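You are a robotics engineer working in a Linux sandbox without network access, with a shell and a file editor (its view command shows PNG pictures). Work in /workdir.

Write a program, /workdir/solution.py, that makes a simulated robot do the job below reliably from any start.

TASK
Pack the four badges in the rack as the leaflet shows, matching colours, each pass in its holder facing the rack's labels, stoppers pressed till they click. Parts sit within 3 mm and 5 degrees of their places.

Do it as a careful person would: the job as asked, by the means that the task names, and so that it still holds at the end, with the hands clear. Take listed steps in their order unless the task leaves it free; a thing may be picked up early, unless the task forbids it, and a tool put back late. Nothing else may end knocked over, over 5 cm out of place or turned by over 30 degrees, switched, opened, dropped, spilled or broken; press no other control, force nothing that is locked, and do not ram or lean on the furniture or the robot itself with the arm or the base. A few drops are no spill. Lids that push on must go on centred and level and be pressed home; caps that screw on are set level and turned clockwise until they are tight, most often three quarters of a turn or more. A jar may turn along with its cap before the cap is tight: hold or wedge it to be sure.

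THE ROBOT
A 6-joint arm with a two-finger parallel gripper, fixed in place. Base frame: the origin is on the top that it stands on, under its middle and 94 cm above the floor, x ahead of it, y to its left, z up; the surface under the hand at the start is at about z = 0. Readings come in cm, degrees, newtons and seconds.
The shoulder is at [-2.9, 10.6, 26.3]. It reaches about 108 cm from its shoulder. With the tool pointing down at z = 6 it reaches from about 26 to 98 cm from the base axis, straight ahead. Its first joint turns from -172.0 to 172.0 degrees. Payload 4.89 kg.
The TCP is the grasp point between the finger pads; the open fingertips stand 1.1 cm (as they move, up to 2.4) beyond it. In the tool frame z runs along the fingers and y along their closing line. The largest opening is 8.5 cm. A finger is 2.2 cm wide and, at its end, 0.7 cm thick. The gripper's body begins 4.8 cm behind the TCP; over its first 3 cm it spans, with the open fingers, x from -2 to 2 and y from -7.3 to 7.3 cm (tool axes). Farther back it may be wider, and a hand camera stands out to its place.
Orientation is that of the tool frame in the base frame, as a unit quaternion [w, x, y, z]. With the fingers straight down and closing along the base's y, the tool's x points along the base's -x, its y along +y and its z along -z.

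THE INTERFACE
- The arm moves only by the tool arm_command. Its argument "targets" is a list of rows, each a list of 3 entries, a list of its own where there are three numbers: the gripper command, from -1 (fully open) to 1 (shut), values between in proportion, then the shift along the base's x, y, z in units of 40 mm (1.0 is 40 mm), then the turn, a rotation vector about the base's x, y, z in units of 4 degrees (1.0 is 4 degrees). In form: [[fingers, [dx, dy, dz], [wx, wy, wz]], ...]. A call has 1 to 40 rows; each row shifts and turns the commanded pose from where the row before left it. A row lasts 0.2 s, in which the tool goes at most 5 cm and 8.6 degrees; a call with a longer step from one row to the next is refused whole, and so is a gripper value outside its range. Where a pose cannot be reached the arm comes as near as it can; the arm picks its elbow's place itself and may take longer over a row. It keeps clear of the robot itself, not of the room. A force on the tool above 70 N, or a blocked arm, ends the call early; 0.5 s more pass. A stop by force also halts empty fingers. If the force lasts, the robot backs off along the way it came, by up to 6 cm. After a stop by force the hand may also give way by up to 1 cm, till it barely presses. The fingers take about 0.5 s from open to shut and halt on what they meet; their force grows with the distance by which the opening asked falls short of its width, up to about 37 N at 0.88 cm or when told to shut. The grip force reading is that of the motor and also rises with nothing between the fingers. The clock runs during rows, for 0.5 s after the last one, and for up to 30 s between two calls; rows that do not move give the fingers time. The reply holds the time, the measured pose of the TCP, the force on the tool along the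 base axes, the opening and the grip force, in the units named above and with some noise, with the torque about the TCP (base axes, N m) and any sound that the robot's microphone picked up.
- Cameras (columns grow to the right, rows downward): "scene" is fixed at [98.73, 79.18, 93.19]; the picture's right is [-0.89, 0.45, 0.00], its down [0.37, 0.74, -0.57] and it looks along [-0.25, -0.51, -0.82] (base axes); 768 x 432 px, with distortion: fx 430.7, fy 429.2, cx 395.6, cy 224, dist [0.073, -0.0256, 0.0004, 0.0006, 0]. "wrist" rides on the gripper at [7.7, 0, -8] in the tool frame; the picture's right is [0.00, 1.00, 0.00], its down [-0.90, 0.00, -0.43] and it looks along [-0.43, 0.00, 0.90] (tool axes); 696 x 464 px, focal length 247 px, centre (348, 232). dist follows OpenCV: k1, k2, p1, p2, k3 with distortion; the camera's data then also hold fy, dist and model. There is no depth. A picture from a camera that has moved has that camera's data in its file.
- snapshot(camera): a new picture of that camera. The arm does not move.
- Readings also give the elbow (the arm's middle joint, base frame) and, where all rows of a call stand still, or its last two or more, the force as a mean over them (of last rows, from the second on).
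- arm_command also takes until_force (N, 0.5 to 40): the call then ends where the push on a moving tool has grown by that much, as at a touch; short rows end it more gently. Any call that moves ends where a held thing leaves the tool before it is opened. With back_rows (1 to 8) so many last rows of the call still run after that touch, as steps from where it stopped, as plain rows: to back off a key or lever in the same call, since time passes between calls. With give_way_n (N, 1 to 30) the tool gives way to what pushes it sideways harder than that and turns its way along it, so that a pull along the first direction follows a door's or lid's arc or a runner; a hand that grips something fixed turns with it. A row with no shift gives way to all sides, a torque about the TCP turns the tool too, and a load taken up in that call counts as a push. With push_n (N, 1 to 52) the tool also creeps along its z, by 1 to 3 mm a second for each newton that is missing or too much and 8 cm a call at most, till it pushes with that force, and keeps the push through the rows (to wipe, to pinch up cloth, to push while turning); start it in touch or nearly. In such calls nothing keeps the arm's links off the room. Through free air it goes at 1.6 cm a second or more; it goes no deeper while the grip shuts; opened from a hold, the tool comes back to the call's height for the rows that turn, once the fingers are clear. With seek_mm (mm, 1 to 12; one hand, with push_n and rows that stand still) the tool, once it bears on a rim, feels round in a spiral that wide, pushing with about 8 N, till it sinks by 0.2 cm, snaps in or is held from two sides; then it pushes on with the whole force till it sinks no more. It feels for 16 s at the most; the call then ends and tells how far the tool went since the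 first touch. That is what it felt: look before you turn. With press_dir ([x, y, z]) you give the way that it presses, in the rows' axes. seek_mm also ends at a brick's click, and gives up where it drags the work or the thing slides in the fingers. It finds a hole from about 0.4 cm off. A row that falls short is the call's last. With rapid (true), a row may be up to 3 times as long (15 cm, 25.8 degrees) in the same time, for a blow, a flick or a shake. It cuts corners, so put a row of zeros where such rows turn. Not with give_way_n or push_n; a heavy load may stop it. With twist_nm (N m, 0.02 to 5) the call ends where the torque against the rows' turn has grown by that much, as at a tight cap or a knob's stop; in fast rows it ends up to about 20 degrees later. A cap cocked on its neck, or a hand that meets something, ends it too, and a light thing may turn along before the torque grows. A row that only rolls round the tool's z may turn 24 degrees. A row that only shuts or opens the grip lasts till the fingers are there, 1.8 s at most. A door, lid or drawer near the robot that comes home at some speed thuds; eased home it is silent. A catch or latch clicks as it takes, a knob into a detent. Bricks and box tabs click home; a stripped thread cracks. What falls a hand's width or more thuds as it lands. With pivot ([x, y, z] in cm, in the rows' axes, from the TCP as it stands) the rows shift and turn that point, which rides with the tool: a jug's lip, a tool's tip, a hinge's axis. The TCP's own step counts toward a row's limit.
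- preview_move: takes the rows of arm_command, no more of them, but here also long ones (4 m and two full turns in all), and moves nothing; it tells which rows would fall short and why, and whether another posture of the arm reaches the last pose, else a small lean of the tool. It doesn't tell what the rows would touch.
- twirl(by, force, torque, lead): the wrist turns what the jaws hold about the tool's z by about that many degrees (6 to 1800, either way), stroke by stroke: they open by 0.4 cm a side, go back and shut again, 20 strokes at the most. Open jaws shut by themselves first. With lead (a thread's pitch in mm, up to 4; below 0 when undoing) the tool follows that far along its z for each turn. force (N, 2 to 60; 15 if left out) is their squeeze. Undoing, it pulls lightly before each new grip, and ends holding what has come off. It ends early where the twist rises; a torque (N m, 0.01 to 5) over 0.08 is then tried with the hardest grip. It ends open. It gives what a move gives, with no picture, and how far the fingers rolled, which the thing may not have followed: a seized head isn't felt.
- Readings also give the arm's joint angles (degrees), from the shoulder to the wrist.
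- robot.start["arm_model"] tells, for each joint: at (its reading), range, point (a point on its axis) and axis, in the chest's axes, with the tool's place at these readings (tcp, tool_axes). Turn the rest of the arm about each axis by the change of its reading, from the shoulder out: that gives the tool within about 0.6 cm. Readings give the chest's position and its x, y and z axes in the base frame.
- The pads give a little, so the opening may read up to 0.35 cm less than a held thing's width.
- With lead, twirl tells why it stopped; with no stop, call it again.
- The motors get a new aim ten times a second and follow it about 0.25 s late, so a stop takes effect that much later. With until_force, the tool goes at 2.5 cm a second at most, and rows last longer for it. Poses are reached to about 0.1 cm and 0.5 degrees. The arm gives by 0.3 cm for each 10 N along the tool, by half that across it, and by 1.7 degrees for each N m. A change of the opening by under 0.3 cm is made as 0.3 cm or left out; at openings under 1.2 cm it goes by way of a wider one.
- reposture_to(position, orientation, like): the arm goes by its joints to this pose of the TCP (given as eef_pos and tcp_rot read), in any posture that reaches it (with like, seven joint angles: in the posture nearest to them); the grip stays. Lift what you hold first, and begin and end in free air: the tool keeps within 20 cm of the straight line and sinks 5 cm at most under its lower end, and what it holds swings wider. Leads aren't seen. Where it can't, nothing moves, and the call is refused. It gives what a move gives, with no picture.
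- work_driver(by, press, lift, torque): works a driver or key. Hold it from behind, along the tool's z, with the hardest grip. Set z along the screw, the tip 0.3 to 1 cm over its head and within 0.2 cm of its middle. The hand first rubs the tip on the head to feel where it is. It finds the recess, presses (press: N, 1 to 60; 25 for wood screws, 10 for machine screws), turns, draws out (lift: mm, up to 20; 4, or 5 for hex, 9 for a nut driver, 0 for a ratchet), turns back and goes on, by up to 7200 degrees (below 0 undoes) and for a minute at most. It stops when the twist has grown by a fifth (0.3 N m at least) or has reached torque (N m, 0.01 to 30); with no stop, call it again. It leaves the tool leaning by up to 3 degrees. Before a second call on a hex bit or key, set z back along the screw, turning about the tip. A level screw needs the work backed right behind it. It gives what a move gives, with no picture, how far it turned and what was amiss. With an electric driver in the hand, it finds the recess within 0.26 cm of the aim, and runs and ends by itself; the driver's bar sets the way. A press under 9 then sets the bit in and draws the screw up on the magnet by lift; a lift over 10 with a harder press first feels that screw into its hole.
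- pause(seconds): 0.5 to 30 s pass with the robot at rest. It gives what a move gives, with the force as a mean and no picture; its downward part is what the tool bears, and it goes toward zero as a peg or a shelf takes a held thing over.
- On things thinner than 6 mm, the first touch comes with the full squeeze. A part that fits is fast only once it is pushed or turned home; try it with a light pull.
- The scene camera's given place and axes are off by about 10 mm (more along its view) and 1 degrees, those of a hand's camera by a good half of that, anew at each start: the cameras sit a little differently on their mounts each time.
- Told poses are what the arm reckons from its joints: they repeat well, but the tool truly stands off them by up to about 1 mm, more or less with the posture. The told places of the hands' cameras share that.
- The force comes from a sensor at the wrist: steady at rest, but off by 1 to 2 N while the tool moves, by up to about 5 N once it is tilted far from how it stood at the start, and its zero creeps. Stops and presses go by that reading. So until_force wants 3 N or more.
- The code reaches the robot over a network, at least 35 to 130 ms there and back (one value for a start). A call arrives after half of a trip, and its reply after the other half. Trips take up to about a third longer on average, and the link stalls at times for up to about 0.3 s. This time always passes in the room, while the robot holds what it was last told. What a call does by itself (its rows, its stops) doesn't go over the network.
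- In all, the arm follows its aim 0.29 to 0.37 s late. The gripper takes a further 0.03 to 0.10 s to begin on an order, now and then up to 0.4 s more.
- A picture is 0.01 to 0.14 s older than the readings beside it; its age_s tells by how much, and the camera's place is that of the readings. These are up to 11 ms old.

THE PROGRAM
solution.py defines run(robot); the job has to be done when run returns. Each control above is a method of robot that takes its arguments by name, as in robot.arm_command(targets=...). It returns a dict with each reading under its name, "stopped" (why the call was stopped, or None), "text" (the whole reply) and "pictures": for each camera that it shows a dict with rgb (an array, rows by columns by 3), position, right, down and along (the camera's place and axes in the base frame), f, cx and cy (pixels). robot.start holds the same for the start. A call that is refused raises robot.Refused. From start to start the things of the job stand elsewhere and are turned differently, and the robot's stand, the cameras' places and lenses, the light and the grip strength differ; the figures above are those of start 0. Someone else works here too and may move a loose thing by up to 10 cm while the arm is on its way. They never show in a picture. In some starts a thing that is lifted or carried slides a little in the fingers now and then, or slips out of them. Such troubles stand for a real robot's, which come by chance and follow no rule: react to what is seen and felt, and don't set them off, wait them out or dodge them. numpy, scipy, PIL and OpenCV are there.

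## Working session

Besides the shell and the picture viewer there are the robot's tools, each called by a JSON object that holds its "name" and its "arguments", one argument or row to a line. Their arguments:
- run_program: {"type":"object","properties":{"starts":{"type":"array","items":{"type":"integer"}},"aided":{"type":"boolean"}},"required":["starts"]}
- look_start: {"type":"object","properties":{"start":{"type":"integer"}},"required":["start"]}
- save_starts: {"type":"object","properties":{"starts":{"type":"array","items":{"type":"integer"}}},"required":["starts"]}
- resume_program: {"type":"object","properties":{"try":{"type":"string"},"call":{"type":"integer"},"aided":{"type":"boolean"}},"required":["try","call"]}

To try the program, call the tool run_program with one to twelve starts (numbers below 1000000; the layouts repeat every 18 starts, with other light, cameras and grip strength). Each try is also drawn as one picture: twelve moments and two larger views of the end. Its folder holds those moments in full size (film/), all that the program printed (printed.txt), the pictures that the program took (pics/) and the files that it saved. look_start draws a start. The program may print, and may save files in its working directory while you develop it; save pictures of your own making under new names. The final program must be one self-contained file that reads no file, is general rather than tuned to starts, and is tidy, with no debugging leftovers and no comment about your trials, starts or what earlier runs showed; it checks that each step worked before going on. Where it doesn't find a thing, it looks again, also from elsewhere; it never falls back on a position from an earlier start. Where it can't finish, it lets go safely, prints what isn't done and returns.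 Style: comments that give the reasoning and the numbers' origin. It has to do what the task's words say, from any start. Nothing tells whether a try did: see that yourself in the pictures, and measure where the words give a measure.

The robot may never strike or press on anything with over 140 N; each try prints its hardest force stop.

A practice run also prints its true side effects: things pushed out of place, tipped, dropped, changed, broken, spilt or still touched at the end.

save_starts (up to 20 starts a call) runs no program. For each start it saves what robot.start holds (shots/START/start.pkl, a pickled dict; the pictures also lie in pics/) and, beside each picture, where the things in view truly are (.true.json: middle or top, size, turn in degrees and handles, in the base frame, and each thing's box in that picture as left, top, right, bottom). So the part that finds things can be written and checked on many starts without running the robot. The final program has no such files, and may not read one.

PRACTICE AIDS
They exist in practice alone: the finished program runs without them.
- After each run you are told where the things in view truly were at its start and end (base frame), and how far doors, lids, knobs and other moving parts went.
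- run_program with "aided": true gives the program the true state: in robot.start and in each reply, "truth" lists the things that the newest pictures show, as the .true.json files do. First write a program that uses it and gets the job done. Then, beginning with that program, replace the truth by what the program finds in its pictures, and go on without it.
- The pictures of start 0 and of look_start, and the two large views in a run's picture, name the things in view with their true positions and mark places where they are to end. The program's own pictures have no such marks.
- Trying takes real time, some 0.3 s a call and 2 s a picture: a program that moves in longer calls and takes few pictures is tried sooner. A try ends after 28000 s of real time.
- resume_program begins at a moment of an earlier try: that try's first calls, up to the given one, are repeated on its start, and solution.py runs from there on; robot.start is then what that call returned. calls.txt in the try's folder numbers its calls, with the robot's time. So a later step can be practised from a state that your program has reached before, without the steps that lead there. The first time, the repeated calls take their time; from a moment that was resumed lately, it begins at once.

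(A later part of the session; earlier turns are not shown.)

```bash
cd /workdir; cat src/c_vision.py
```

```text
# --------------------------------------------------------------------------------- seeing

def finger_tip(opening):
    """How far the fingertips stand beyond the TCP: they swing on 5.7 cm links."""
    return np.sqrt(5.715 ** 2 - (opening / 2 - 0.49) ** 2) - 3.3 + 0.1 * opening / 8.5


def hand_blocks(opening):
    """The gripper in the tool frame: pad, finger and links of each side, and the palm."""
    tip, y = finger_tip(opening), opening / 2
    side = [((-1.1, y, tip - 3.75), (1.1, y + 0.7, tip)),
            ((-1.35, y + 0.4, tip - 6.0), (1.35, y + 1.5, tip - 1.3)),
            ((-1.35, y + 0.4, tip - 6.0), (1.35, y + 3.0, tip - 4.0)),
            ((-2.0, y - 0.3, tip - 8.0), (2.0, y + 3.3, tip - 4.9)),
            ((-2.0, 0.0, -9.0), (2.0, 5.8 + 0.3 * y, -4.8))]
    mirrored = [((a[0], -b[1], a[2]), (b[0], -a[1], b[2])) for a, b in side]
    return np.array(side + mirrored + [((-3.8, -3.8, -9.0), (2.0, 3.8, -4.8))])


def corners_of(low, high):
    return np.array(list(itertools.product(*zip(low, high))))


class Mount:
    """Where the wrist camera sits on the tool: as the robot tells it, and as measured."""

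    def __init__(self, start):
        picture, model = start["pictures"]["wrist"], start["arm_model"]
        tool = pose_of(np.add(model["tcp"], start["chest position"]), model["tool_axes"])
        self.told = inv(tool) @ camera_pose(picture)
        # One reading's turn is rough; the camera's axes on the tool are known to be these.
        self.told[:3, :3] = (turn(y=-25.45) @ turn(z=90))[:3, :3]
        self.true = self.told.copy()
        self.margin = 30                # px kept clear round the gripper until it is calibrated


def camera_pose(picture):
    return pose_of(picture["position"], [picture["right"], picture["down"], picture["along"]])


class View:
    """A wrist picture, with the tool's pose and the opening at which it was taken."""

    def __init__(self, picture, opening, mount):
        self.rgb, self.opening, self.mount = picture["rgb"], opening, mount
        self.tool = camera_pose(picture) @ inv(mount.told)
        self.f = picture["f"]
        self.centre = np.array([picture["cx"], picture["cy"]]) - 0.5    # pixel middles are whole
        # The square root evens out the grain between light and dark.
        self.image = cv2.GaussianBlur(np.sqrt(self.rgb.astype(np.float32) + 4), (0, 0), 0.6)
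        rows = cv2.blur(self.image, (1, 5))
        self.grain = float(np.median(np.linalg.norm(np.diff(rows[::3], axis=1), axis=2)))
        self._free = None

    @property
    def camera(self):
        return self.tool @ self.mount.true

    def pixels(self, in_camera):
        return in_camera[..., :2] / np.maximum(in_camera[..., 2:], 0.5) * self.f + self.centre

    def project(self, points):
        return self.pixels(apply(inv(self.camera), points))

    @property
    def free(self):
        """1 where the picture shows the room and not the gripper."""
        if self._free is None or self._free[0] != self.mount.margin:
            mask = np.zeros(self.rgb.shape[:2], np.uint8)
            for low, high in hand_blocks(self.opening):
                uv = self.pixels(apply(inv(self.mount.true), corners_of(low, high)))
                cv2.fillConvexPoly(mask, cv2.convexHull(np.round(uv).astype(np.int32)), 1)
            mask = cv2.distanceTransform(1 - mask, cv2.DIST_L2, 3) > self.mount.margin
            mask[:4] = mask[-4:] = mask[:, :4] = mask[:, -4:] = False
            self._free = self.mount.margin, mask.astype(np.uint8)
        return self._free[1]

    def in_sight(self, points, hiders):
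        """Which points are hidden from the camera by none of the (pose, blocks)."""
        seen = np.ones(len(points), bool)
        for pose, blocks in hiders:
            if len(blocks) and seen.any():
                back = inv(pose)
                seen[seen] = ~blocked(apply(back, points[seen]), apply(back, self.camera[:3, 3]), blocks)
        return seen

    def shows(self, points, hiders=()):
        """Which points lie in the picture, hidden neither by the gripper nor by the hiders."""
        in_camera = apply(inv(self.camera), points)
        u, v = np.round(self.pixels(in_camera)).astype(int).T
        rows, columns = self.free.shape
        seen = (in_camera[:, 2] > 2) & (self.free[v.clip(0, rows - 1), u.clip(0, columns - 1)] > 0)
        seen[seen] = self.in_sight(points[seen], hiders)
        return seen

    def colours(self, points):
        return sample(self.image, self.project(points)[None])[0] ** 2

    def white(self):
        """The table's colour: that of the picture's lighter part."""
        colours = self.image[::4, ::4][self.free[::4, ::4] > 0] ** 2
        return np.median(colours[colours.sum(1) >= np.percentile(colours.sum(1), 50)], 0)

    def woodness(self):
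        """0 to 1.  Wood's log(red / green) lies about 0.2 above that of the table and the floor."""
        warm = cv2.GaussianBlur(2 * np.log(self.image[..., 0] / self.image[..., 1]), (0, 0), 1)
        return np.clip((warm - np.median(warm[self.free > 0]) - 0.06) / 0.07, 0, 1)


def sample(image, uv, how=cv2.INTER_LINEAR):
    uv = uv.astype(np.float32)
    return cv2.remap(image, uv[..., 0], uv[..., 1], how, borderMode=cv2.BORDER_REPLICATE)


def blocked(points, eye, blocks):
    """Whether the sight lines from the points to the eye pass through any of the blocks."""
    rays = eye - points
    rays[np.abs(rays) < 1e-9] = 1e-9
    blocks = np.asarray(blocks, float)
    a = (blocks[:, 0] + 0.03 - points[:, None]) / rays[:, None]
    b = (blocks[:, 1] - 0.03 - points[:, None]) / rays[:, None]
    enter, leave = np.minimum(a, b).max(2), np.maximum(a, b).min(2)
    return ((leave > enter) & (leave > 0) & (enter < 1)).any(1)


def nearest_edges(view, uv, tangent, reach):
    """For each pixel the normal, the way along it to the likeliest edge, and a weight, 0 to 1."""
    normal = np.c_[-tangent[:, 1], tangent[:, 0]]
    steps = np.arange(-reach - 1, reach + 1.01, 0.5)
    across = uv[:, None] + normal[:, None] * steps[:, None]
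    profile = sum(sample(view.image, across + k * tangent[:, None], cv2.INTER_CUBIC) for k in range(-2, 3)) / 5
    slope, steps = np.linalg.norm(profile[:, 2:] - profile[:, :-2], axis=2), steps[1:-1]
    middle = slope[:, 1:-1]
    merit = middle * np.exp(-0.5 * (steps[1:-1] / (0.6 * reach)) ** 2)
    merit *= (middle >= slope[:, 2:]) & (middle > slope[:, :-2])
    row, best = np.arange(len(uv)), merit.argmax(1) + 1
    a, b, c = (slope[row, best + k] for k in (-1, 0, 1))
    offset = steps[best] + 0.25 * (a - c) / np.minimum(a - 2 * b + c, -1e-6)
    weight = np.clip((b - 2 * view.grain) / (0.15 + 2 * view.grain), 0, 1) * (merit.max(1) > 0)
    return normal, np.where(weight > 0, offset, 0), weight


Match = collections.namedtuple("Match", "view points tangents normal edge weight")


def match_edges(view, shape, pose, reach, hiders=()):
    """The shape's visible points, each with the picture's edge next to it (or None)."""
    points = apply(pose, shape.points)
    uv = view.project(points)
    along = view.project(points + 0.1 * shape.tangents @ pose[:3, :3].T) - uv
    length = np.linalg.norm(along, axis=1)
    seen = view.shows(points, [(pose, shape.blocks), *hiders]) & (length > 0.1)
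    if not seen.any():
        return None
    normal, offset, weight = nearest_edges(view, uv[seen], along[seen] / length[seen, None], reach)
    return Match(view, shape.points[seen], shape.tangents[seen], normal, uv[seen] + normal * offset[:, None], weight)


def misfit(match, pose):
    """Pixel distances from the edges, and how they change with the thing's and the camera's pose."""
    view, points, _, normal, edge, _ = match
    to_camera = inv(view.camera) @ pose
    c = apply(to_camera, points)
    pull = np.c_[normal, -(normal * c[:, :2]).sum(1) / c[:, 2]] * (view.f / c[:, 2:])
    own, degree = pull @ to_camera[:3, :3], np.pi / 180
    slopes = np.c_[own, np.cross(points, own) * degree, -pull, np.cross(pull, c) * degree]
    return ((view.pixels(c) - edge) * normal).sum(1), slopes


def settle(matches, pose, doubt, spread, moved):
    """Robust Gauss-Newton steps on the pose and, with twelve doubts, on the camera's mount too.

    doubt holds how unsure the first guess is (cm and degrees, in the thing's axes; 0 is fixed),
    spread the pixel distance at which an edge counts half, moved the corrections so far.
    """
    free = np.flatnonzero(doubt)
    stiffness = 1 / np.asarray(doubt, float)[free] ** 2
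    for _ in range(3):
        errors, slopes = (np.concatenate(part) for part in zip(*(misfit(m, pose) for m in matches)))
        weight = np.concatenate([m.weight for m in matches]) / (1 + (errors / spread) ** 2)
        slopes, change = slopes[:, free], np.zeros(12)
        change[free] = -np.linalg.solve(slopes.T @ (slopes * weight[:, None]) + np.diag(stiffness),
                                        slopes.T @ (weight * errors) + stiffness * moved[free])
        moved += change
        pose = pose @ shift(*change[:3]) @ turn(*change[3:6])
        if len(doubt) > 6:
            mount = matches[0].view.mount
            mount.true = mount.true @ shift(*change[6:9]) @ turn(*change[9:])
    return pose


ON_TABLE = (1.0, 1.0, 0, 0, 0, 5.0)     # doubts of a thing that can only slide and turn
CALIBRATION = ON_TABLE + (0.3,) * 6     # the same, and those of the camera's mount
NEAR, FAR = (3.5, 4), (13, 24)          # cm and degrees to search: for a thing left alone, and one that was moved
FOUND, SURE = 0.4, 0.55                 # the least support of a fit: where a thing is expected, and anywhere


class Fit:
    """A shape's pose refined on the edges in some views.

    support is the share of its visible points that lie on an edge: the lesser of the shares
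    along and across it, since a thing that has slid along itself still matches its long edges.
    """

    def __init__(self, views, shape, pose, doubt=ON_TABLE, reaches=(3, 2, 2), hiders=()):
        self.pose, self.support, self.matches = pose, 0.0, []
        moved = np.zeros(12)
        for reach in reaches:
            matches = [m for m in (match_edges(v, shape, self.pose, reach, hiders) for v in views) if m]
            if not matches:
                return
            self.pose = settle(matches, self.pose, doubt, 0.2 * reach, moved)
        hits = np.concatenate([m.weight * (np.abs(misfit(m, self.pose)[0]) < 1) for m in matches])
        along = np.concatenate([np.abs(m.tangents[:, 0]) > 0.7 for m in matches])
        self.support = min(hits[part].sum() / max(part.sum(), 6) for part in (along, ~along))
        self.matches = matches


def edge_field(views, origin, cell, size, z, wooden, hiders):
    """The edges in the level plane z as a map: strength times exp(2i * direction)."""
    y, x = np.mgrid[:size[0], :size[1]]
    grid = np.dstack([origin[0] + cell * x, origin[1] + cell * y, np.full(size, z)])
    field, total = np.zeros(size, np.complex64), np.full(size, 1e-9, np.float32)
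    for view in views:
        uv = view.project(grid)
        coarse = grid[::4, ::4]
        seen = view.shows(coarse.reshape(-1, 3), hiders).reshape(coarse.shape[:2])
        if not seen.any():
            continue
        seen = np.repeat(np.repeat(seen, 4, 0), 4, 1)[:size[0], :size[1]] & (sample(view.free, uv) > 0)
        distance = np.linalg.norm(grid - view.camera[:3, 3], axis=2)
        blur = 0.4 * cell * view.f / distance[seen].min(initial=100)
        image = sample(cv2.GaussianBlur(view.image, (0, 0), blur), uv)
        slope = cv2.Sobel(image, -1, 1, 0, scale=1 / 8) + 1j * cv2.Sobel(image, -1, 0, 1, scale=1 / 8)
        edges = (slope ** 2).sum(2)
        edges /= np.abs(edges) + (0.4 if wooden else 0.12) ** 2
        if wooden:
            edges *= sample(cv2.dilate(view.woodness(), np.ones((5, 5))), uv)
        weight = seen * (50 / distance) ** 3
        field += edges * weight
        total += weight
    return field / total


def search(views, shape, centre, radius, yaws, count, cell=0.4, wooden=False, hiders=(), showing=()):
    """The likeliest poses of a shape on the table, by correlating its level edges with the views'.

    showing tells for each view which of the shape's points it would show, where that is known.
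    """
    points, tangents = shape.points, shape.tangents
    extent = np.linalg.norm(points[:, :2], axis=1).max()
    size = (cv2.getOptimalDFTSize(int(2 * (radius + extent) / cell) + 2),) * 2
    origin = np.asarray(centre[:2]) - cell * (size[0] // 2)
    heights = np.where(np.abs(tangents[:, 2]) < 1e-6, points[:, 2].round(2), np.nan)
    groups = [([view], seen) for view, seen in zip(views, showing)] or [(views, True)]
    layers = [(seen & (heights == z), fft.fft2(edge_field(group, origin, cell, size, z, wooden, hiders)))
              for group, seen in groups for z in np.unique(heights[heights >= 0])]
    best, best_yaw = np.full(size, -1.0), np.zeros(size)
    for yaw in yaws:
        column, row = np.round(apply(turn(z=yaw), points)[:, :2] / cell).astype(int).T
        normal = -((tangents[:, 0] + 1j * tangents[:, 1]) * np.exp(1j * np.radians(yaw))) ** 2
        product = 0
        for here, spectrum in layers:
            stencil = np.zeros(size, np.complex64)
            np.add.at(stencil, (row[here], column[here]), normal[here])
            product = product + spectrum * fft.fft2(stencil).conj()
        score = fft.ifft2(product).real / max(sum(here.sum() for here, _ in layers), 1)
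        best_yaw[score > best] = yaw
        best = np.maximum(best, score)
    y, x = np.mgrid[:size[0], :size[1]] * cell + origin[::-1, None, None]
    best[np.hypot(x - centre[0], y - centre[1]) > radius] = -1
    found = []
    for _ in range(count):
        at = np.unravel_index(best.argmax(), size)
        found.append((best[at], flat(x[at], y[at], best_yaw[at])))
        best[np.hypot(x - x[at], y - y[at]) < (3 * cell if showing else 2.0)] = -1
    return found


def locate(views, shape, pose, radius, spin, hiders, wooden=True):
    """The best fit of a shape within a radius and a turn of a pose; hiders(pose) tells what hides it.

    Edges side by side trap a fit that starts 0.3 cm off, so it starts from several likely places,
    and again from all round the best of them.
    """
    def best(guesses, *fits):
        # A rack that is one pocket off fits as well as the true one, but it explains fewer edges.
        return max([*fits, *(Fit(views, shape, guess, hiders=hiders(guess)) for guess in guesses)],
                   key=lambda fit: fit.support * sum(len(match.points) for match in fit.matches))

    cell = 0.15 if radius < 5 else 0.3
    yaws = yaw_of(pose) + np.arange(-spin, spin + 0.1, 6 * cell)
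    showing = [view.in_sight(apply(pose, shape.points), [(pose, shape.blocks), *hiders(pose)]) for view in views]
    likely = search(views, shape, pose[:2, 3], radius, yaws, 6, cell, wooden, showing=showing)
    fit = best([pose] + [guess for _, guess in likely])
    for hop in (0.5, 0.25):
        fit = best((fit.pose @ shift(x, y) for x, y in itertools.product((0, -hop, hop), repeat=2)), fit)
    return fit


def relocate(views, shape, pose, hiders):
    """The best fit of a wooden shape that is only roughly known, or that someone may have moved."""
    return locate(views, shape, locate(views, shape, pose, *FAR, hiders).pose, *NEAR, hiders)


def confirm(view, shape, pose, hiders, wooden=True):
    """The pose, slightly corrected, if one close view bears it out; None if that view leaves a doubt."""
    fit = Fit([view], shape, pose, (0.08, 0.08, 0, 0, 0, 0.5), hiders=hiders(pose))
    # From close up few edges show, and a false fit may gain up to 0.2 on the true one.
    rival = max(locate([view], shape, pose, *reach, hiders, wooden).support for reach in (NEAR, FAR))
    log('check', xyy(inv(pose) @ fit.pose), round(rival, 2), round(fit.support, 2))  #DBG
    return fit.pose if fit.support > max(FOUND, rival - 0.22) else None


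def wood_map(views, origin, cell, size):
    """The wood that the views show, from above, at about the height of the rack's walls."""
    y, x = np.mgrid[:size[0], :size[1]]
    grid = np.dstack([origin[0] + cell * x, origin[1] + cell * y, np.full(size, 2.5)])
    wood, total = np.zeros(size, np.float32), np.full(size, 1e-9, np.float32)
    for view in views:
        in_camera = apply(inv(view.camera), grid)
        uv = view.pixels(in_camera)
        steepness = view.camera[2, 3] / np.linalg.norm(in_camera, axis=2)
        weight = (in_camera[..., 2] > 2) * sample(view.free, uv, cv2.INTER_NEAREST) * steepness ** 8
        wood += weight * sample(view.woodness(), uv)
        total += weight
    return wood / total


def rough_rack(views):
    """The rack as the only bar of wood 42 cm long with bare table round it; None if there is none."""
    origin, cell = (-40, -110), 0.6
    wood = wood_map(views, origin, cell, (366, 260))
    y, x = np.mgrid[-43:44, -43:44] * cell
    best, pose = 0.55, None             # a whole rack scores over 0.8, a stand about 0.4
    for yaw in range(0, 180, 3):
        along, across = np.abs(apply(turn(z=-yaw), np.dstack([x, y, 0 * x]))[..., :2]).transpose(2, 0, 1)
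        bar = (along < 21) & (across < 2.2)
        ring = (along < 24) & (across < 7) & ((along > 22) | (across > 4.5))
        score = cv2.filter2D(wood, -1, (bar / bar.sum() - ring / ring.sum()).astype(np.float32))
        row, column = np.unravel_index(score.argmax(), score.shape)
        if score[row, column] > best:
            best, pose = score[row, column], flat(origin[0] + cell * column, origin[1] + cell * row, yaw)
    return pose


def calibrate(views, rack, leeway):
    """Measures the camera's mount on the rack, seen with the hand turned in different ways.

    Each view first finds the rack by itself, within leeway of the given pose; then one rack pose
    and one mount have to explain the edges of all of them.  Returns that joint fit.
    """
    matches = []
    for view in views:
        if view.shows(apply(rack, RACK.points)).mean() > 0.4:
            (_, pose), = search([view], RACK, rack[:2, 3], leeway, yaw_of(rack) + np.arange(-5, 6), 1, wooden=True)
            fit = Fit([view], RACK, pose, (1, 1, 1, 0, 0, 3), (4, 3, 2))
            if fit.support > 0.4:
                matches += fit.matches
    if len(matches) < 2:
        raise Trouble("the rack shows in too few pictures to calibrate the camera")
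    moved = np.zeros(12)
    for spread in (20, 4, 1):
        rack = settle(matches, rack, CALIBRATION, spread, moved)
    views[0].mount.margin = 5
    return Fit([match.view for match in matches], RACK, rack, CALIBRATION, (3, 2, 2))


def squarely(views, pose, points, normal, hiders):
    """The views of a flat patch on a thing, as (view, weight, points, which show); a close look weighs about 1."""
    points, normal = apply(pose, points), pose[:3, :3] @ normal
    for view in views:
        sight = view.camera[:3, 3] - points.reshape(-1, 3).mean(0)
        distance = np.linalg.norm(sight)
        seen = view.shows(points.reshape(-1, 3), hiders).reshape(points.shape[:-1])
        if seen.mean() > 0.6 and sight @ normal > 0.28 * distance:
            yield view, sight @ normal / distance * (35 / distance) ** 3, points, seen


def tint(views, pose, points, normal, hiders):
    """The colour of a flat patch against the table's, as (weight, log ratios) for each view of it."""
    return [(weight, np.log(np.median(view.colours(points[seen]), 0) / view.white))
            for view, weight, points, seen in squarely(views, pose, points, normal, hiders)]


def pattern(views, pose, lines, hiders):
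    """How much the log colour varies along some lines on a face, as (weight, spread) for each full view of it."""
    return [(weight, np.log([view.colours(line) for line in points]).std(1).mean())
            for view, weight, points, seen in squarely(views, pose, lines, (0, 1, 0), hiders) if seen.all()]
```

```bash
cd /workdir; cat src/d_reach.py src/e_arm.py
```

```text
# ------------------------------------------------------------------------------- reaching

# The arm's build, read off robot.start["arm_model"]: where its first two axes cross, its
# links' lengths and the ranges of its six joints, each less a few degrees.
SHOULDER = np.array([6.0, 0.0, 26.3])
UPPER_ARM, FOREARM, WRIST_SIDE, WRIST_OUT, HAND = 42.5, 39.2, 13.4, 10.0, 24.2
JOINT_RANGES = np.array([(-168, 168), (-93, 110), (8, 162), (-64, 271), (15, 165), (-174, 174)])


def reach_of(pose):
    return np.linalg.norm(pose[:3, 3] - SHOULDER)


def cross(a, b):
    return np.array([a[1] * b[2] - a[2] * b[1], a[2] * b[0] - a[0] * b[2], a[0] * b[1] - a[1] * b[0]])


def forward(joints):
    """The tool's pose at these joint angles, and the links as (from, to, radius)."""
    base, shoulder, elbow, pitch, swing, roll = np.radians(joints)
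    out = np.array([np.cos(base), np.sin(base), 0])
    side = cross(UP, out)
    bend = SHOULDER + UPPER_ARM * (out * np.sin(shoulder) + UP * np.cos(shoulder))
    wrist = bend + FOREARM * (out * np.sin(shoulder + elbow) + UP * np.cos(shoulder + elbow))
    link = out * np.cos(shoulder + elbow - pitch) - UP * np.sin(shoulder + elbow - pitch)
    z = side * np.cos(swing) + cross(side, link) * np.sin(swing)
    x = -link * np.cos(roll) + cross(link, z) * np.sin(roll)
    knuckle = wrist + WRIST_SIDE * side + WRIST_OUT * link
    tool = shift(*knuckle + HAND * z)
    tool[:3, :3] = np.c_[x, cross(z, x), z]
    return tool, [(SHOULDER + 13.8 * side, bend + 13.8 * side, 5.0), (bend + 2 * side, bend + 15 * side, 5.8),
                  (bend, wrist, 3.9), (wrist - 1.3 * side, wrist + WRIST_SIDE * side, 4.0),
                  (knuckle - 12 * link, knuckle, 4.0), (knuckle - 2 * z, knuckle + 13.5 * z, 4.0)]


def inverse(tool):
    """The joint angles for a tool pose, elbow up as at the start; None if it is out of reach."""
    x, z = tool[:3, 0], tool[:3, 2]
    knuckle = tool[:3, 3] - HAND * z - SHOULDER
    radius = np.hypot(*knuckle[:2])
    if radius < WRIST_SIDE + 3:
        return None
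    base = np.arctan2(knuckle[1], knuckle[0]) - np.arcsin(WRIST_SIDE / radius)
    out = np.array([np.cos(base), np.sin(base), 0])
    side = cross(UP, out)
    link = cross(z, side) / max(np.linalg.norm(cross(z, side)), 1e-9)
    a, b = (knuckle - WRIST_OUT * link) @ out, (knuckle - WRIST_OUT * link)[2]
    elbow = np.arccos(np.clip((a * a + b * b - UPPER_ARM ** 2 - FOREARM ** 2) / (2 * UPPER_ARM * FOREARM), -1, 1))
    shoulder = np.arctan2(a, b) - np.arctan2(FOREARM * np.sin(elbow), UPPER_ARM + FOREARM * np.cos(elbow))
    joints = np.degrees([base, shoulder, elbow, shoulder + elbow - np.arctan2(-link[2], link @ out),
                         np.arccos(z @ side), np.arctan2(x @ cross(link, z), -x @ link)])
    return joints if ((joints > JOINT_RANGES[:, 0]) & (joints < JOINT_RANGES[:, 1])).all() else None


@functools.lru_cache(maxsize=None)
def hand_balls(opening):
    """The gripper and its camera as balls (x, y, z, radius) in the tool frame."""
    points = filled(hand_blocks(opening), 2.2)
    radius = np.where(points[:, 2] > -2.5, 0.0, 0.4)    # nothing to spare at the fingertips
    return np.vstack([np.c_[points, radius], [8.5, 0, -9.5, 3.8], [5.0, 0, -11.0, 3.5]])


# The robot's own plate and the mast on it, measured in pictures, and the table.
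FIXTURES = [(np.eye(4), [block(0, -4, 15.5, 19, 0, 10.3), block(-9, -16, 5, 5, 0, 120),
                         block(0, 0, 300, 300, -9, 0)])]


class Room:
    """What the arm has to keep clear of, as (pose, blocks)."""

    def __init__(self, things):
        things = [(inv(pose), b) for pose, blocks in [*FIXTURES, *things] for b in blocks]
        self.turns = np.array([back[:3, :3].T for back, _ in things])
        self.middles = np.array([np.mean(b, 0) - back[:3, 3] for back, b in things])[:, None]
        self.halves = np.array([np.subtract(b[1], b[0]) / 2 for _, b in things])[:, None]

    def distance(self, points):
        """How far each point is from the nearest thing; below 0 inside it."""
        outside = np.abs(points @ self.turns - self.middles) - self.halves
        return (np.linalg.norm(np.maximum(outside, 0), axis=2) + np.minimum(outside.max(2), 0)).min(0)

    def clearance(self, joints, opening, load=()):
        """The least distance from the arm, and from the points of its load, to anything."""
        tool, links = forward(joints)
        hand = np.vstack([hand_balls(opening), np.c_[np.reshape(load, (-1, 3)), np.zeros(len(load))]])
        points, radii = [apply(tool, hand[:, :3])], [hand[:, 3]]
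        column = np.linalg.norm(points[0] - points[0].clip([*SHOULDER[:2], 0], SHOULDER), axis=1) - 8
        for a, b, radius in links:
            points.append(np.linspace(a, b, 2 + int(np.linalg.norm(b - a) / 2.5)))
            radii.append(np.full(len(points[-1]), radius))
        return min((self.distance(np.vstack(points)) - np.concatenate(radii)).min(), (column - radii[0]).min())

    def admits(self, tools, opening, spare=0.3):
        """Whether the arm reaches all these tool poses, touching nothing, with travel left for corrections."""
        joints = [inverse(tool) for tool in tools]
        if any(q is None for q in joints):
            return False
        travel_left = np.minimum(joints - JOINT_RANGES[:, 0], JOINT_RANGES[:, 1] - joints)
        return ((travel_left > (4, 4, 9, 4, 10, 4)).all() and np.ptp(joints, axis=0)[5] < 150
                and all(self.clearance(q, opening) > spare for q in joints))


def grasps(hold, most):
    """Tool poses, in the thing's frame, for a grip on its top edge; the upright ones first.

    A grip on the faces leaves the hand free to lean in their plane, which adds up to 14 cm of reach.
    """
    for lean in sorted(range(-most, most + 1, 5), key=abs):
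        corner = 1.1 * abs(np.sin(np.radians(lean)))    # a leaning fingertip's corner goes lower
        for flip in (0, 180):
            yield (shift(z=hold.top - hold.depth + corner) @ turn(y=lean) @ turn(z=flip) @ DOWN
                   @ shift(z=-finger_tip(hold.width)))

# --------------------------------------------------------------------------------- moving

def perch(tool, height):
    """The joints for this tool pose raised to a height, and drawn in if that is out of reach."""
    inward = np.r_[SHOULDER[:2] - tool[:2, 3], 0]
    for share in (0, 0.03, 0.06, 0.1, 0.15, 0.2, 0.3, -0.2, -0.5):
        joints = inverse(shift(*inward * share) @ raised(tool, max(height - tool[2, 3], 0)))
        if joints is not None:
            return joints
    return None


def glide(start, goal):
    """Joint angles from start to goal, so close together that each step fits in one row."""
    probes = [forward(q)[0] for q in np.linspace(start, goal, 7)]
    rows = 6 * max(max(np.divide(gap(a, b), (4.0, 7.5))) for a, b in zip(probes, probes[1:]))
    return list(np.linspace(start, goal, 2 + int(rows))[1:])


class Arm:
    """The robot's moves and pictures, and its newest readings."""

    def __init__(self, robot):
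        self.robot, self.reply, self.mount = robot, robot.start, Mount(robot.start)
        self.fingers, self.aim = -1.0, self.pose    # as commanded; each row counts from the aim
        self.held = 0.0                 # the width of what it holds
        self.load = ()                  # points all through that, in the tool frame

    @property
    def pose(self):
        w, x, y, z = self.reply["tcp_rot"]
        return pose_of(self.reply["eef_pos"], Rotation.from_quat([x, y, z, w]).as_matrix().T)

    @property
    def joints(self):
        return np.delete(self.reply["joint angles"], 2)     # the third reading is a dummy

    @property
    def opening(self):
        return self.reply["width"]

    def follow(self, poses, rest=1, **options):
        """One row to each pose and some at rest.  Returns whether nothing stopped the arm."""
        rows = []
        for pose in poses:
            # The robot rounds each row to 0.01 cm; unless the aim does too, the errors add up.
            move, spin = (part.round(2) for part in step_between(self.aim, pose))
            rows.append([self.fingers, (move / 4).tolist(), (spin / 4).tolist()])
            self.aim = shift(*self.aim[:3, 3] + move) @ turn(*spin) @ shift(*-self.aim[:3, 3]) @ self.aim
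        rows += [[self.fingers, [0, 0, 0], [0, 0, 0]]] * rest
        for first in range(0, len(rows), 40):
            try:
                self.reply = self.robot.arm_command(targets=rows[first:first + 40], **options)
            except self.robot.Refused as refusal:
                self.aim = self.pose
                raise Trouble(f"a move was refused: {refusal}") from refusal
            log('cmd', len(rows), options, self.reply); in_hand(self)  #DBG
            if self.reply["stopped"]:
                self.aim = self.pose
            if self.held and (self.opening < self.held / 2 or "left the tool" in (self.reply["stopped"] or "")):
                self.held, self.load = 0.0, ()
                raise Dropped("a part slipped out of the fingers")
            if self.reply["stopped"]:
                return False
        log('      lag', *step_between(self.aim, self.pose))  #DBG
        # A third of what is left over is a steady offset between the aim and the arm; the rest is scatter.
        self.aim = between(self.aim, self.pose, 0.33)
        return True

    def straight(self, target, step=2.0, **options):
        start = self.aim
        rows = 1 + int(max(np.divide(gap(start, target), (step, 3 * step))))
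        if self.follow([between(start, target, (k + 1) / rows) for k in range(rows)], **options):
            return True
        if "on the row's line" in self.reply["stopped"]:    # a touch leaves the aim abreast of the tool
            way = step_between(start, target)[0]
            self.aim = between(start, target, step_between(start, self.pose)[0] @ way / (way @ way))
        return False

    def rise(self, height, step=2.0, **options):
        return self.straight(raised(self.aim, height), step, **options)

    def route(self, target, room):
        """Joint angles to the target: the direct way if it is clear, else over the top of things."""
        opening, load = np.ceil(self.opening * 2) / 2, self.load
        start, goal = self.joints, inverse(target)
        if goal is None:
            return None
        # The lagging arm cuts corners, so the way keeps 2 cm clear unless its ends have less.
        spare = min(2.0, *(room.clearance(q, opening, load) - 0.2 for q in (start, goal)))
        for height in (0, 22, 30, 38, 46, 56):
            stops = [start, *([perch(self.pose, height), perch(target, height)] if height else []), goal]
            if all(q is not None for q in stops):
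                way = [q for a, b in zip(stops, stops[1:]) for q in glide(a, b)]
                halves = [(a + b) / 2 for a, b in zip([start, *way], way)]
                if all(room.clearance(q, opening, load) > spare for q in way + halves):
                    return way
        return None

    def travel(self, target, room):
        way = self.route(target, room)
        if way is None:
            raise Trouble("no clear way for the arm")
        if not self.follow([forward(q)[0] for q in way[:-1]] + [target], rest=2):
            raise Trouble(f"stopped on the way: {self.reply['stopped']}")

    def grip(self, opening):
        self.fingers, self.held, self.load = float(np.clip(1 - opening / 4.25, -1, 1)), 0.0, ()
        self.follow([], rest=2)

    def look(self):
        shot = self.robot.snapshot(camera="wrist")  #DBG
        return keep(View(shot["pictures"]["wrist"], self.opening, self.mount), shot)  #DBG
        return View(self.robot.snapshot(camera="wrist")["pictures"]["wrist"], self.opening, self.mount)
```

```bash
cd /workdir; cat src/f_kit.py
```

```text
# ------------------------------------------------------------------------- finding the kit

# log(red / green), log(blue / green) and log lightness against the table, as the wrist camera shows them.
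COLOURS = {"orange": (0.55, -0.8, -0.95), "black": (0.12, -0.15, -1.35),
           "blue": (-0.25, 0.35, -0.95), "green": (-0.25, -0.4, -1.0)}
# For each coloured kind: the patch that shows its colour, lines that cross a mark on one face only,
# and the spread along them that parts the marked face from the plain one (below 0: the back is marked).
# A pass's front goes from white to its band (over 0.2 against under 0.07); a holder's back has a clip
# (over 0.11 against under 0.06).
MARKS = {PASS: (patch(2.0, 0.1, 7.0, 7.9), patch(1.8, 0.1, 4.7, 7.7).swapaxes(0, 1), 0.14),
         BUNDLE: (patch(2.8, 0.6, 3.2, 4.8), patch(1.4, 0.2, 6.6, 8.6), -0.08)}


def hue(tints):
    """One colour from several views of a patch, in the terms of COLOURS."""
    red, green, blue = np.average([colour for _, colour in tints], 0, [weight for weight, _ in tints])
    return np.array([red - green, blue - green, (red + green + blue) / 3])


def name_colours(hues, names):
    """Gives each hue another of the names; None unless one way of doing so is clearly the best."""
    ways = sorted((np.sum(np.subtract(hues, [COLOURS[name] for name in way]) ** 2), way)
                  for way in itertools.permutations(names))
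    # Swapping even the two closest of the four colours adds over 0.5.
    return ways[0][1] if len(ways) == 1 or ways[1][0] - ways[0][0] > 0.3 else None


class Stand:
    """A stand, and the parts still in it as {slot: (colour, turn of the part's front)}."""

    def __init__(self, kind, pose):
        self.kind, self.pose = kind, pose
        self.parts = {slot: (None, 0) for slot in kind.slots}
        self.studied = False
        self.home = None                # where it stood before it was pulled nearer

    def part(self, slot):
        return self.pose @ shift(*slot, 1.0) @ turn(z=self.parts[slot][1])


class Kit:
    """What is known of the things on the table, and the looks that find it out."""

    def __init__(self, arm):
        self.arm, self.rack, self.leaflet = arm, None, None
        self.stands, self.stoppers = {}, []
        self.labels = []                # each pocket's colour
        self.packed = [0] * 4           # how many of the four steps are done at each pocket

    def things(self, *without, sight=False):
        """All known things but the named ones, as (pose, blocks) that bar the arm or else the sight."""
        things = {}
        if self.rack is not None:
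            things["rack"] = self.rack, RACK.blocks if sight else [RACK.blocks[0], block(0, 0, 20.5, 1.75, 0, 4)]
            things.update({k: (self.rack, [self.badge(k)]) for k in range(4) if self.packed[k]})
        if self.leaflet is not None:
            things["board"] = self.leaflet @ LEAFLET_LEAN, [block(0, -0.25, 21.8, 0.25, 0, 29.9)]
            things["prop"] = self.leaflet, [block(0, -10, 15, 10, 0, 1), block(0, -13, 11, 6, 0, 9)]
        for kind, stand in self.stands.items():
            things[kind] = stand.pose, kind.stand.blocks if sight else [block(0, 0, *kind.base, 0, kind.top)]
            half_x, half_y, height = kind.size
            for slot in stand.parts:
                things[kind, slot] = stand.part(slot), kind.opaque if sight else [block(0, 0, half_x, half_y + 0.4, 0, height)]
        for k, pose in enumerate(self.stoppers):
            things[STOPPER, k] = pose, [STOPPER.body]
        return [thing for name, thing in things.items() if name not in without]

    def room(self, *without):
        return Room(self.things(*without))

    def hiders(self, *without):
        return self.things(*without, sight=True)

    def stand_hiders(self, stand):
        """What would hide a stand at a pose: the other things, and the parts that move with it."""
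        kind = stand.kind
        others = self.hiders(kind, *((kind, slot) for slot in stand.parts))
        return lambda pose: others + [(pose @ shift(*slot, 1.0), kind.opaque) for slot in stand.parts]

    def rack_hiders(self, held):
        others = self.hiders("rack", *range(4)) + held
        return lambda pose: others + [(pose, [self.badge(k) for k in range(4) if self.packed[k]])]

    def badge(self, k):
        return block(POCKET_X[k], 0, *SLEEVE.size[:2], 0, RIM + 1.2 * (self.packed[k] > 3))

    def on_table(self, points):
        """Whether the points lie among the things, and so on the table, whose edges are not known."""
        corners = [apply(pose, corners_of(*b)) for pose, blocks in self.things("board") for b in blocks]
        hull = cv2.convexHull(np.vstack(corners + [np.zeros((1, 3))])[:, :2].astype(np.float32))
        return all(cv2.pointPolygonTest(hull, p[:2].tolist(), True) > -0.5 for p in points)

    def look_at(self, point, azimuth, slant, distance=28, span=(0, 0, 0)):
        """A view of the point from about this side and slant, as a list; empty if the arm can't get it.

        It also takes in the places that lie span to either side of the point.
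        """
        arm, room = self.arm, self.room()
        outward = np.degrees(np.arctan2(point[1], point[0] - SHOULDER[0]))
        leans = sorted(itertools.product((0, -20, 20, -40, -60), (0, -25, 25)), key=np.linalg.norm)
        for aside, extra in itertools.product((0, -20, 20, -40, 40), (0, 8)):
            eye = point + apply(turn(z=azimuth + aside) @ turn(y=slant), UP * (distance + extra))
            for ahead, across in leans:
                tools = [turn(z=outward) @ turn(across, ahead) @ turn(z=yaw) @ DOWN for yaw in range(0, 360, 20)]
                for tool in sorted(tools, key=lambda tool: gap(tool, arm.pose)[1]):
                    tool[:3, 3] = eye - apply(tool, arm.mount.true[:3, 3])
                    x, y, z = apply(inv(tool @ arm.mount.true), point + np.outer((0, -1, 1), span)).T
                    # The point has to show above the fingers, with room round it.
                    if (abs(x[0]) < 0.7 * z[0] and -0.5 * z[0] < y[0] < -0.22 * z[0] and tool[2, 3] > 15
                            and (abs(x) < 1.3 * z).all() and (abs(y + 0.35 * z) < 0.4 * z).all()
                            and room.admits([tool], 8.5, 2) and arm.route(tool, room)):
                        arm.travel(tool, room)
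                        return [arm.look()]
        return []

    def look_over(self, pose):
        """A view from nearly straight above, leaning to the robot's side."""
        return self.look_at(pose[:3, 3], np.degrees(np.arctan2(-pose[1, 3], -pose[0, 3])), 10, 34)

    def sweep(self, radius, height, azimuths):
        """Views along an arc high over the table, with the pictures' long side pointing outward."""
        views = []
        for azimuth in sorted(azimuths, reverse=bool(self.arm.pose[1, 3] > 0)):
            self.arm.travel(flat(*SHOULDER[:2], azimuth) @ shift(radius, 0, height) @ turn(z=-90) @ DOWN, self.room())
            views.append(self.arm.look())
        return views

    def roll_views(self, point, height):
        """Four views from one place over the point.  Only the last joint turns, so that the arm's
        own error, which changes with its posture, is the same in all of them."""
        room, joints = self.room(), None
        outward = np.degrees(np.arctan2(point[1], point[0] - SHOULDER[0]))
        rolls = np.array([-135, -45, 45, 135]) * (1 if self.arm.joints[5] < 0 else -1)
        for level in range(height, 45, 3):
            joints = perch(flat(*point[:2], outward) @ DOWN, level)
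            tools = [forward([*joints[:5], roll])[0] for roll in rolls] if joints is not None else []
            if tools and all(room.admits([tool], 8.5, 2) for tool in tools):
                return [self.arm.travel(tool, room) or self.arm.look() for tool in tools]
        return []

    def explore(self):
        """Finds the rack, calibrates the camera on it, and finds everything else."""
        arm = self.arm
        # Nothing is known yet, so the hand goes straight up and stays above the leaflet, 26 cm high.
        arm.rise(max(45 - arm.pose[2, 3], 0), step=4)
        _TAG[0] = 'survey'  #DBG
        views = self.sweep(52, 58, range(-90, 91, 30))
        rack = rough_rack(views)
        if rack is None:
            views += self.sweep(66, 45, range(-125, 126, 25))
            rack = rough_rack(views)
        if rack is None:
            raise Trouble("the rack was not found")
        _TAG[0] = 'high'  #DBG
        high = self.roll_views(rack[:3, 3], 32)
        views += high
        fit = calibrate(views, rack, 4)
        self.rack = fit.pose
        log('high calibration', xyy(self.rack), fit.support, arm.mount.true[:3, 3])  #DBG
        self.find_leaflet(views)
        if not self.read_labels(views):
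            for side, x in itertools.product((-90, 90), (-10, 10)):
                views += self.look_at(apply(self.rack, (x, 0, 0)), yaw_of(self.rack) + side, 20, 40)
            if not self.read_labels(views):
                raise Trouble("the rack's labels could not be read")
        for kind in (SLEEVE, BUNDLE, PASS):
            if not self.find_stand(kind, views, self.rack, 60):
                views += self.sweep(66, 45, range(-125, 126, 25))
                if not self.find_stand(kind, views, self.rack, 90):
                    raise Trouble(f"the stand of the {kind.name}s was not found")
        # The inserts need the camera right to 0.05 cm at close range, so it is calibrated again there.
        _TAG[0] = 'low'  #DBG
        ends = sorted((apply(self.rack, (x, 0, 0)) for x in (-7, 7)), key=np.linalg.norm)
        low = self.roll_views(ends[0], 17)
        fit = Fit(low + high, RACK, self.rack, CALIBRATION, (4, 3, 2, 2), self.hiders("rack"))
        log('low calibration', xyy(fit.pose), fit.support, arm.mount.true[:3, 3])  #DBG
        if fit.support < FOUND:
            raise Trouble("the camera could not be calibrated")
        self.rack = fit.pose
        views += low
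        self.find_leaflet(views)
        self.spot_stoppers(views, self.rack, 65)
        for pose in self.stoppers: tcheck('stopper', 'stopper', pose, 1.7)  #DBG

    def read_labels(self, views):
        """Turns the rack's frame so that y points to the labels; returns whether their colours were clear."""
        hiders, sides = self.hiders(), []
        for rack in (self.rack, self.rack @ turn(z=180)):
            tints = [tint(views, rack @ shift(x), filled([block(0, 2.55, 3.6, 0.3, 1.25, 1.25)], 0.3), UP, hiders)
                     + tint(views, rack @ shift(x), patch(3.6, 1.8, 1.9, 3.4), (0, 1, 0), hiders) for x in POCKET_X]
            seen = [hue(t) for t in tints if t]
            sides.append((np.std(seen, 0).sum() if len(seen) > 1 else 0, rack, seen))
        spread, self.rack, seen = max(sides, key=lambda side: side[0])
        log('labels', [round(float(s[0]), 2) for s in sides], np.array(seen))  #DBG
        # Plain wood spreads by 0.15, the labels by about 1.
        self.labels = name_colours(seen, COLOURS) if spread > 0.4 and len(seen) == 4 else None
        return bool(self.labels)

    def find_leaflet(self, views):
        """The leaflet faces the rack from one side, and is found only so that the arm keeps off it."""
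        beside = [(apply(self.rack, (0, -32 * side, 0)), 22, yaw_of(self.rack) + 90 - 90 * side + np.arange(-27, 28, 1.5))
                  for side in (1, -1)]
        for regions in (beside, [(self.rack[:3, 3], 70, np.arange(0, 360, 2))]):
            fits = [Fit(views, LEAFLET, pose, (2, 2, 0, 0, 0, 3), (6, 4, 3, 2),
                        [(pose @ LEAFLET_LEAN, [block(0, -0.3, 20, 0.2, 1, 29)])])
                    for region in regions for _, pose in search(views, LEAFLET, *region, 5, cell=0.5)]
            best = max(fits, key=lambda fit: fit.support * sum(len(match.points) for match in fit.matches))
            log('leaflet', xyy(inv(self.rack) @ best.pose), [round(float(f.support), 2) for f in fits])  #DBG
            if best.support > 0.25:
                self.leaflet = best.pose
                return
        raise Trouble("the leaflet, which the arm has to keep off, was not found")

    def find_stand(self, kind, views, near, radius):
        """Puts a stand at its likeliest place where no other wooden thing is; returns whether there was one."""
        others = Room([(self.rack, [block(0, 0, 21.2, 3.2, 0, 4)])] + [
            (s.pose, [block(0, 0, *k.base, 0, 4)]) for k, s in self.stands.items() if k is not kind])
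        for score, pose in search(views, kind.stand, near[:2, 3], radius, range(0, 180, 4), 60, 0.5, wooden=True):
            if score > 0.3 and others.distance(apply(pose, kind.stand.points) * (1, 1, 0) + 2 * UP).min() > -1:
                log('stand', kind.name, xyy(pose), score)  #DBG
                stand = self.stands.setdefault(kind, Stand(kind, pose))
                stand.pose = pose if (inv(stand.pose) @ pose)[0, 0] > 0 else pose @ turn(z=180)
                return True
        return False

    def study(self, kind):
        """Looks at a stand from both sides for its exact place and its parts' colours and fronts.

        Returns how far it stands from where it was thought to be.
        """
        stand = self.stands[kind]
        _TAG[0] = 'study ' + kind.name  #DBG
        before, views = stand.pose, []
        # 30 degrees sees well over the nearer row.  One view alone can't tell the slots' edges apart.
        for sides, slant, distance in (((-90, 90), 30, 28), ((-90, 90), 12, 34), ((-130, -50, 50, 130), 38, 34)):
            for side in sides:
                views += self.look_at(apply(stand.pose, (0, 0, 5)), yaw_of(stand.pose) + side, slant, distance,
                                      span=9 * stand.pose[:3, 0])
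            if len(views) < 2:
                continue
            fit = relocate(views, kind.stand, stand.pose, self.stand_hiders(stand))
            if fit.support < SURE and self.find_stand(kind, views, before, 20):
                fit = locate(views, kind.stand, stand.pose, *NEAR, self.stand_hiders(stand))
            stand.pose = fit.pose if fit.support > FOUND else before
            log('studied', kind.name, xyy(fit.pose), fit.support, len(views))  #DBG
            unread = kind in MARKS and any(colour is None for colour, _ in stand.parts.values())
            if fit.support > SURE and (not unread or self.read_parts(stand, views)):
                break
        else:
            raise Trouble(f"the {kind.name}s in their stand could not be made out")
        if stand.home is not None and gap(before, stand.pose)[0] > 2:
            stand.home = stand.pose @ inv(before) @ stand.home  # someone else has moved it
        stand.studied = True
        for slot in stand.parts: tcheck(str(stand.parts[slot]), kind.name, stand.part(slot), kind.size[2])  #DBG
        return gap(before, stand.pose)[0]

    def study_rack(self):
        """Looks at the whole rack from both sides.  Returns how far it stands from where it was thought to be."""
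        _TAG[0] = 'study rack'  #DBG
        views = []
        for side in (-90, 90):
            views += self.look_at(self.rack[:3, 3], yaw_of(self.rack) + side, 12, 42, span=32 * self.rack[:3, 0])
        fit = relocate(views, RACK, self.rack, self.rack_hiders([]))
        log('! studied rack', xyy(inv(self.rack) @ fit.pose), fit.support, len(views))  #DBG
        if fit.support < FOUND:
            raise Trouble("the rack was not found again")
        moved, self.rack = gap(self.rack, fit.pose)[0], fit.pose
        return moved

    def read_parts(self, stand, views):
        """Finds each part's colour and front.  Returns whether the views showed them well enough."""
        coloured, lines, limit = MARKS[stand.kind]
        tints, votes = [], []
        for slot in stand.parts:
            hiders = self.hiders((stand.kind, slot))
            faces = {front: stand.pose @ shift(*slot, 1.0) @ turn(z=90 - 90 * front) for front in (1, -1)}
            tints.append([t for face in faces.values() for t in tint(views, face, coloured, (0, 1, 0), hiders)])
            votes.append(sum(weight * front * np.sign(limit) * np.clip(2 * np.log(spread / abs(limit)), -1, 1)
                             for front, face in faces.items() for weight, spread in pattern(views, face, lines, hiders)))
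        # A part whose own faces tell little is taken to face as the others in its stand do.
        log('votes', np.array(votes, float))  #DBG
        votes = np.array(votes) + 0.25 * sum(votes)
        wanted = [c for c, done in zip(self.labels, self.packed) if done == STEPS.index(stand.kind)]
        colours = all(tints) and name_colours([hue(t) for t in tints], wanted)
        log('hues', np.array([hue(t) for t in tints if t]), colours, 'votes', votes)  #DBG
        if not colours or np.abs(votes).min() < 0.4:
            return False
        for slot, colour, vote in zip(list(stand.parts), colours, votes):
            stand.parts[slot] = colour, 0 if vote > 0 else 180
        return True

    def spot_stoppers(self, views, near, radius):
        """Adds the stoppers within the radius that are not known yet, the surest first."""
        hiders, taken = self.hiders(), self.room()
        top = filled([block(0, 0, 3.6, 0.6, 1.7, 1.7)], 0.6)
        found = []
        for score, pose in search(views, STOPPER_HEAD, near[:2, 3], radius, range(0, 180, 5), 30, 0.35, hiders=hiders):
            fit = Fit(views, STOPPER_HEAD, pose, hiders=hiders)
            tints = tint(views, fit.pose, top, UP, hiders)
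            if fit.support > 0.4: log('  stopper?', xyy(fit.pose), score, fit.support, hue(tints) if tints else None)  #DBG
            # A stopper's top is white, at least as light as the table, and lies inside no other thing.
            if (fit.support > SURE and tints and np.abs(hue(tints)[:2]).max() < 0.15 and hue(tints)[2] > -0.1
                    and taken.distance(apply(fit.pose, top)).min() > 0):
                found.append((score + fit.support, fit.pose))
        for _, pose in sorted(found, key=lambda f: -f[0]):
            if (len(self.stoppers) < sum(done < 4 for done in self.packed)
                    and self.room().distance(apply(pose, top)).min() > 0):
                self.stoppers.append(pose)

    def seek_stoppers(self):
        """Looks for a missing stopper: from high up again, then more closely all round the rack."""
        _TAG[0] = 'seek'  #DBG
        self.spot_stoppers(self.sweep(60, 50, range(-100, 101, 25)), self.rack, 75)
        for y, x in itertools.product((-20, 10), (0, 30, -30, 55, -55)):
            if not self.stoppers:
                spot = self.rack @ shift(x, y)
                self.spot_stoppers(self.look_over(spot), spot, 24)
        if not self.stoppers:
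            raise Trouble("a stopper was not found")
```

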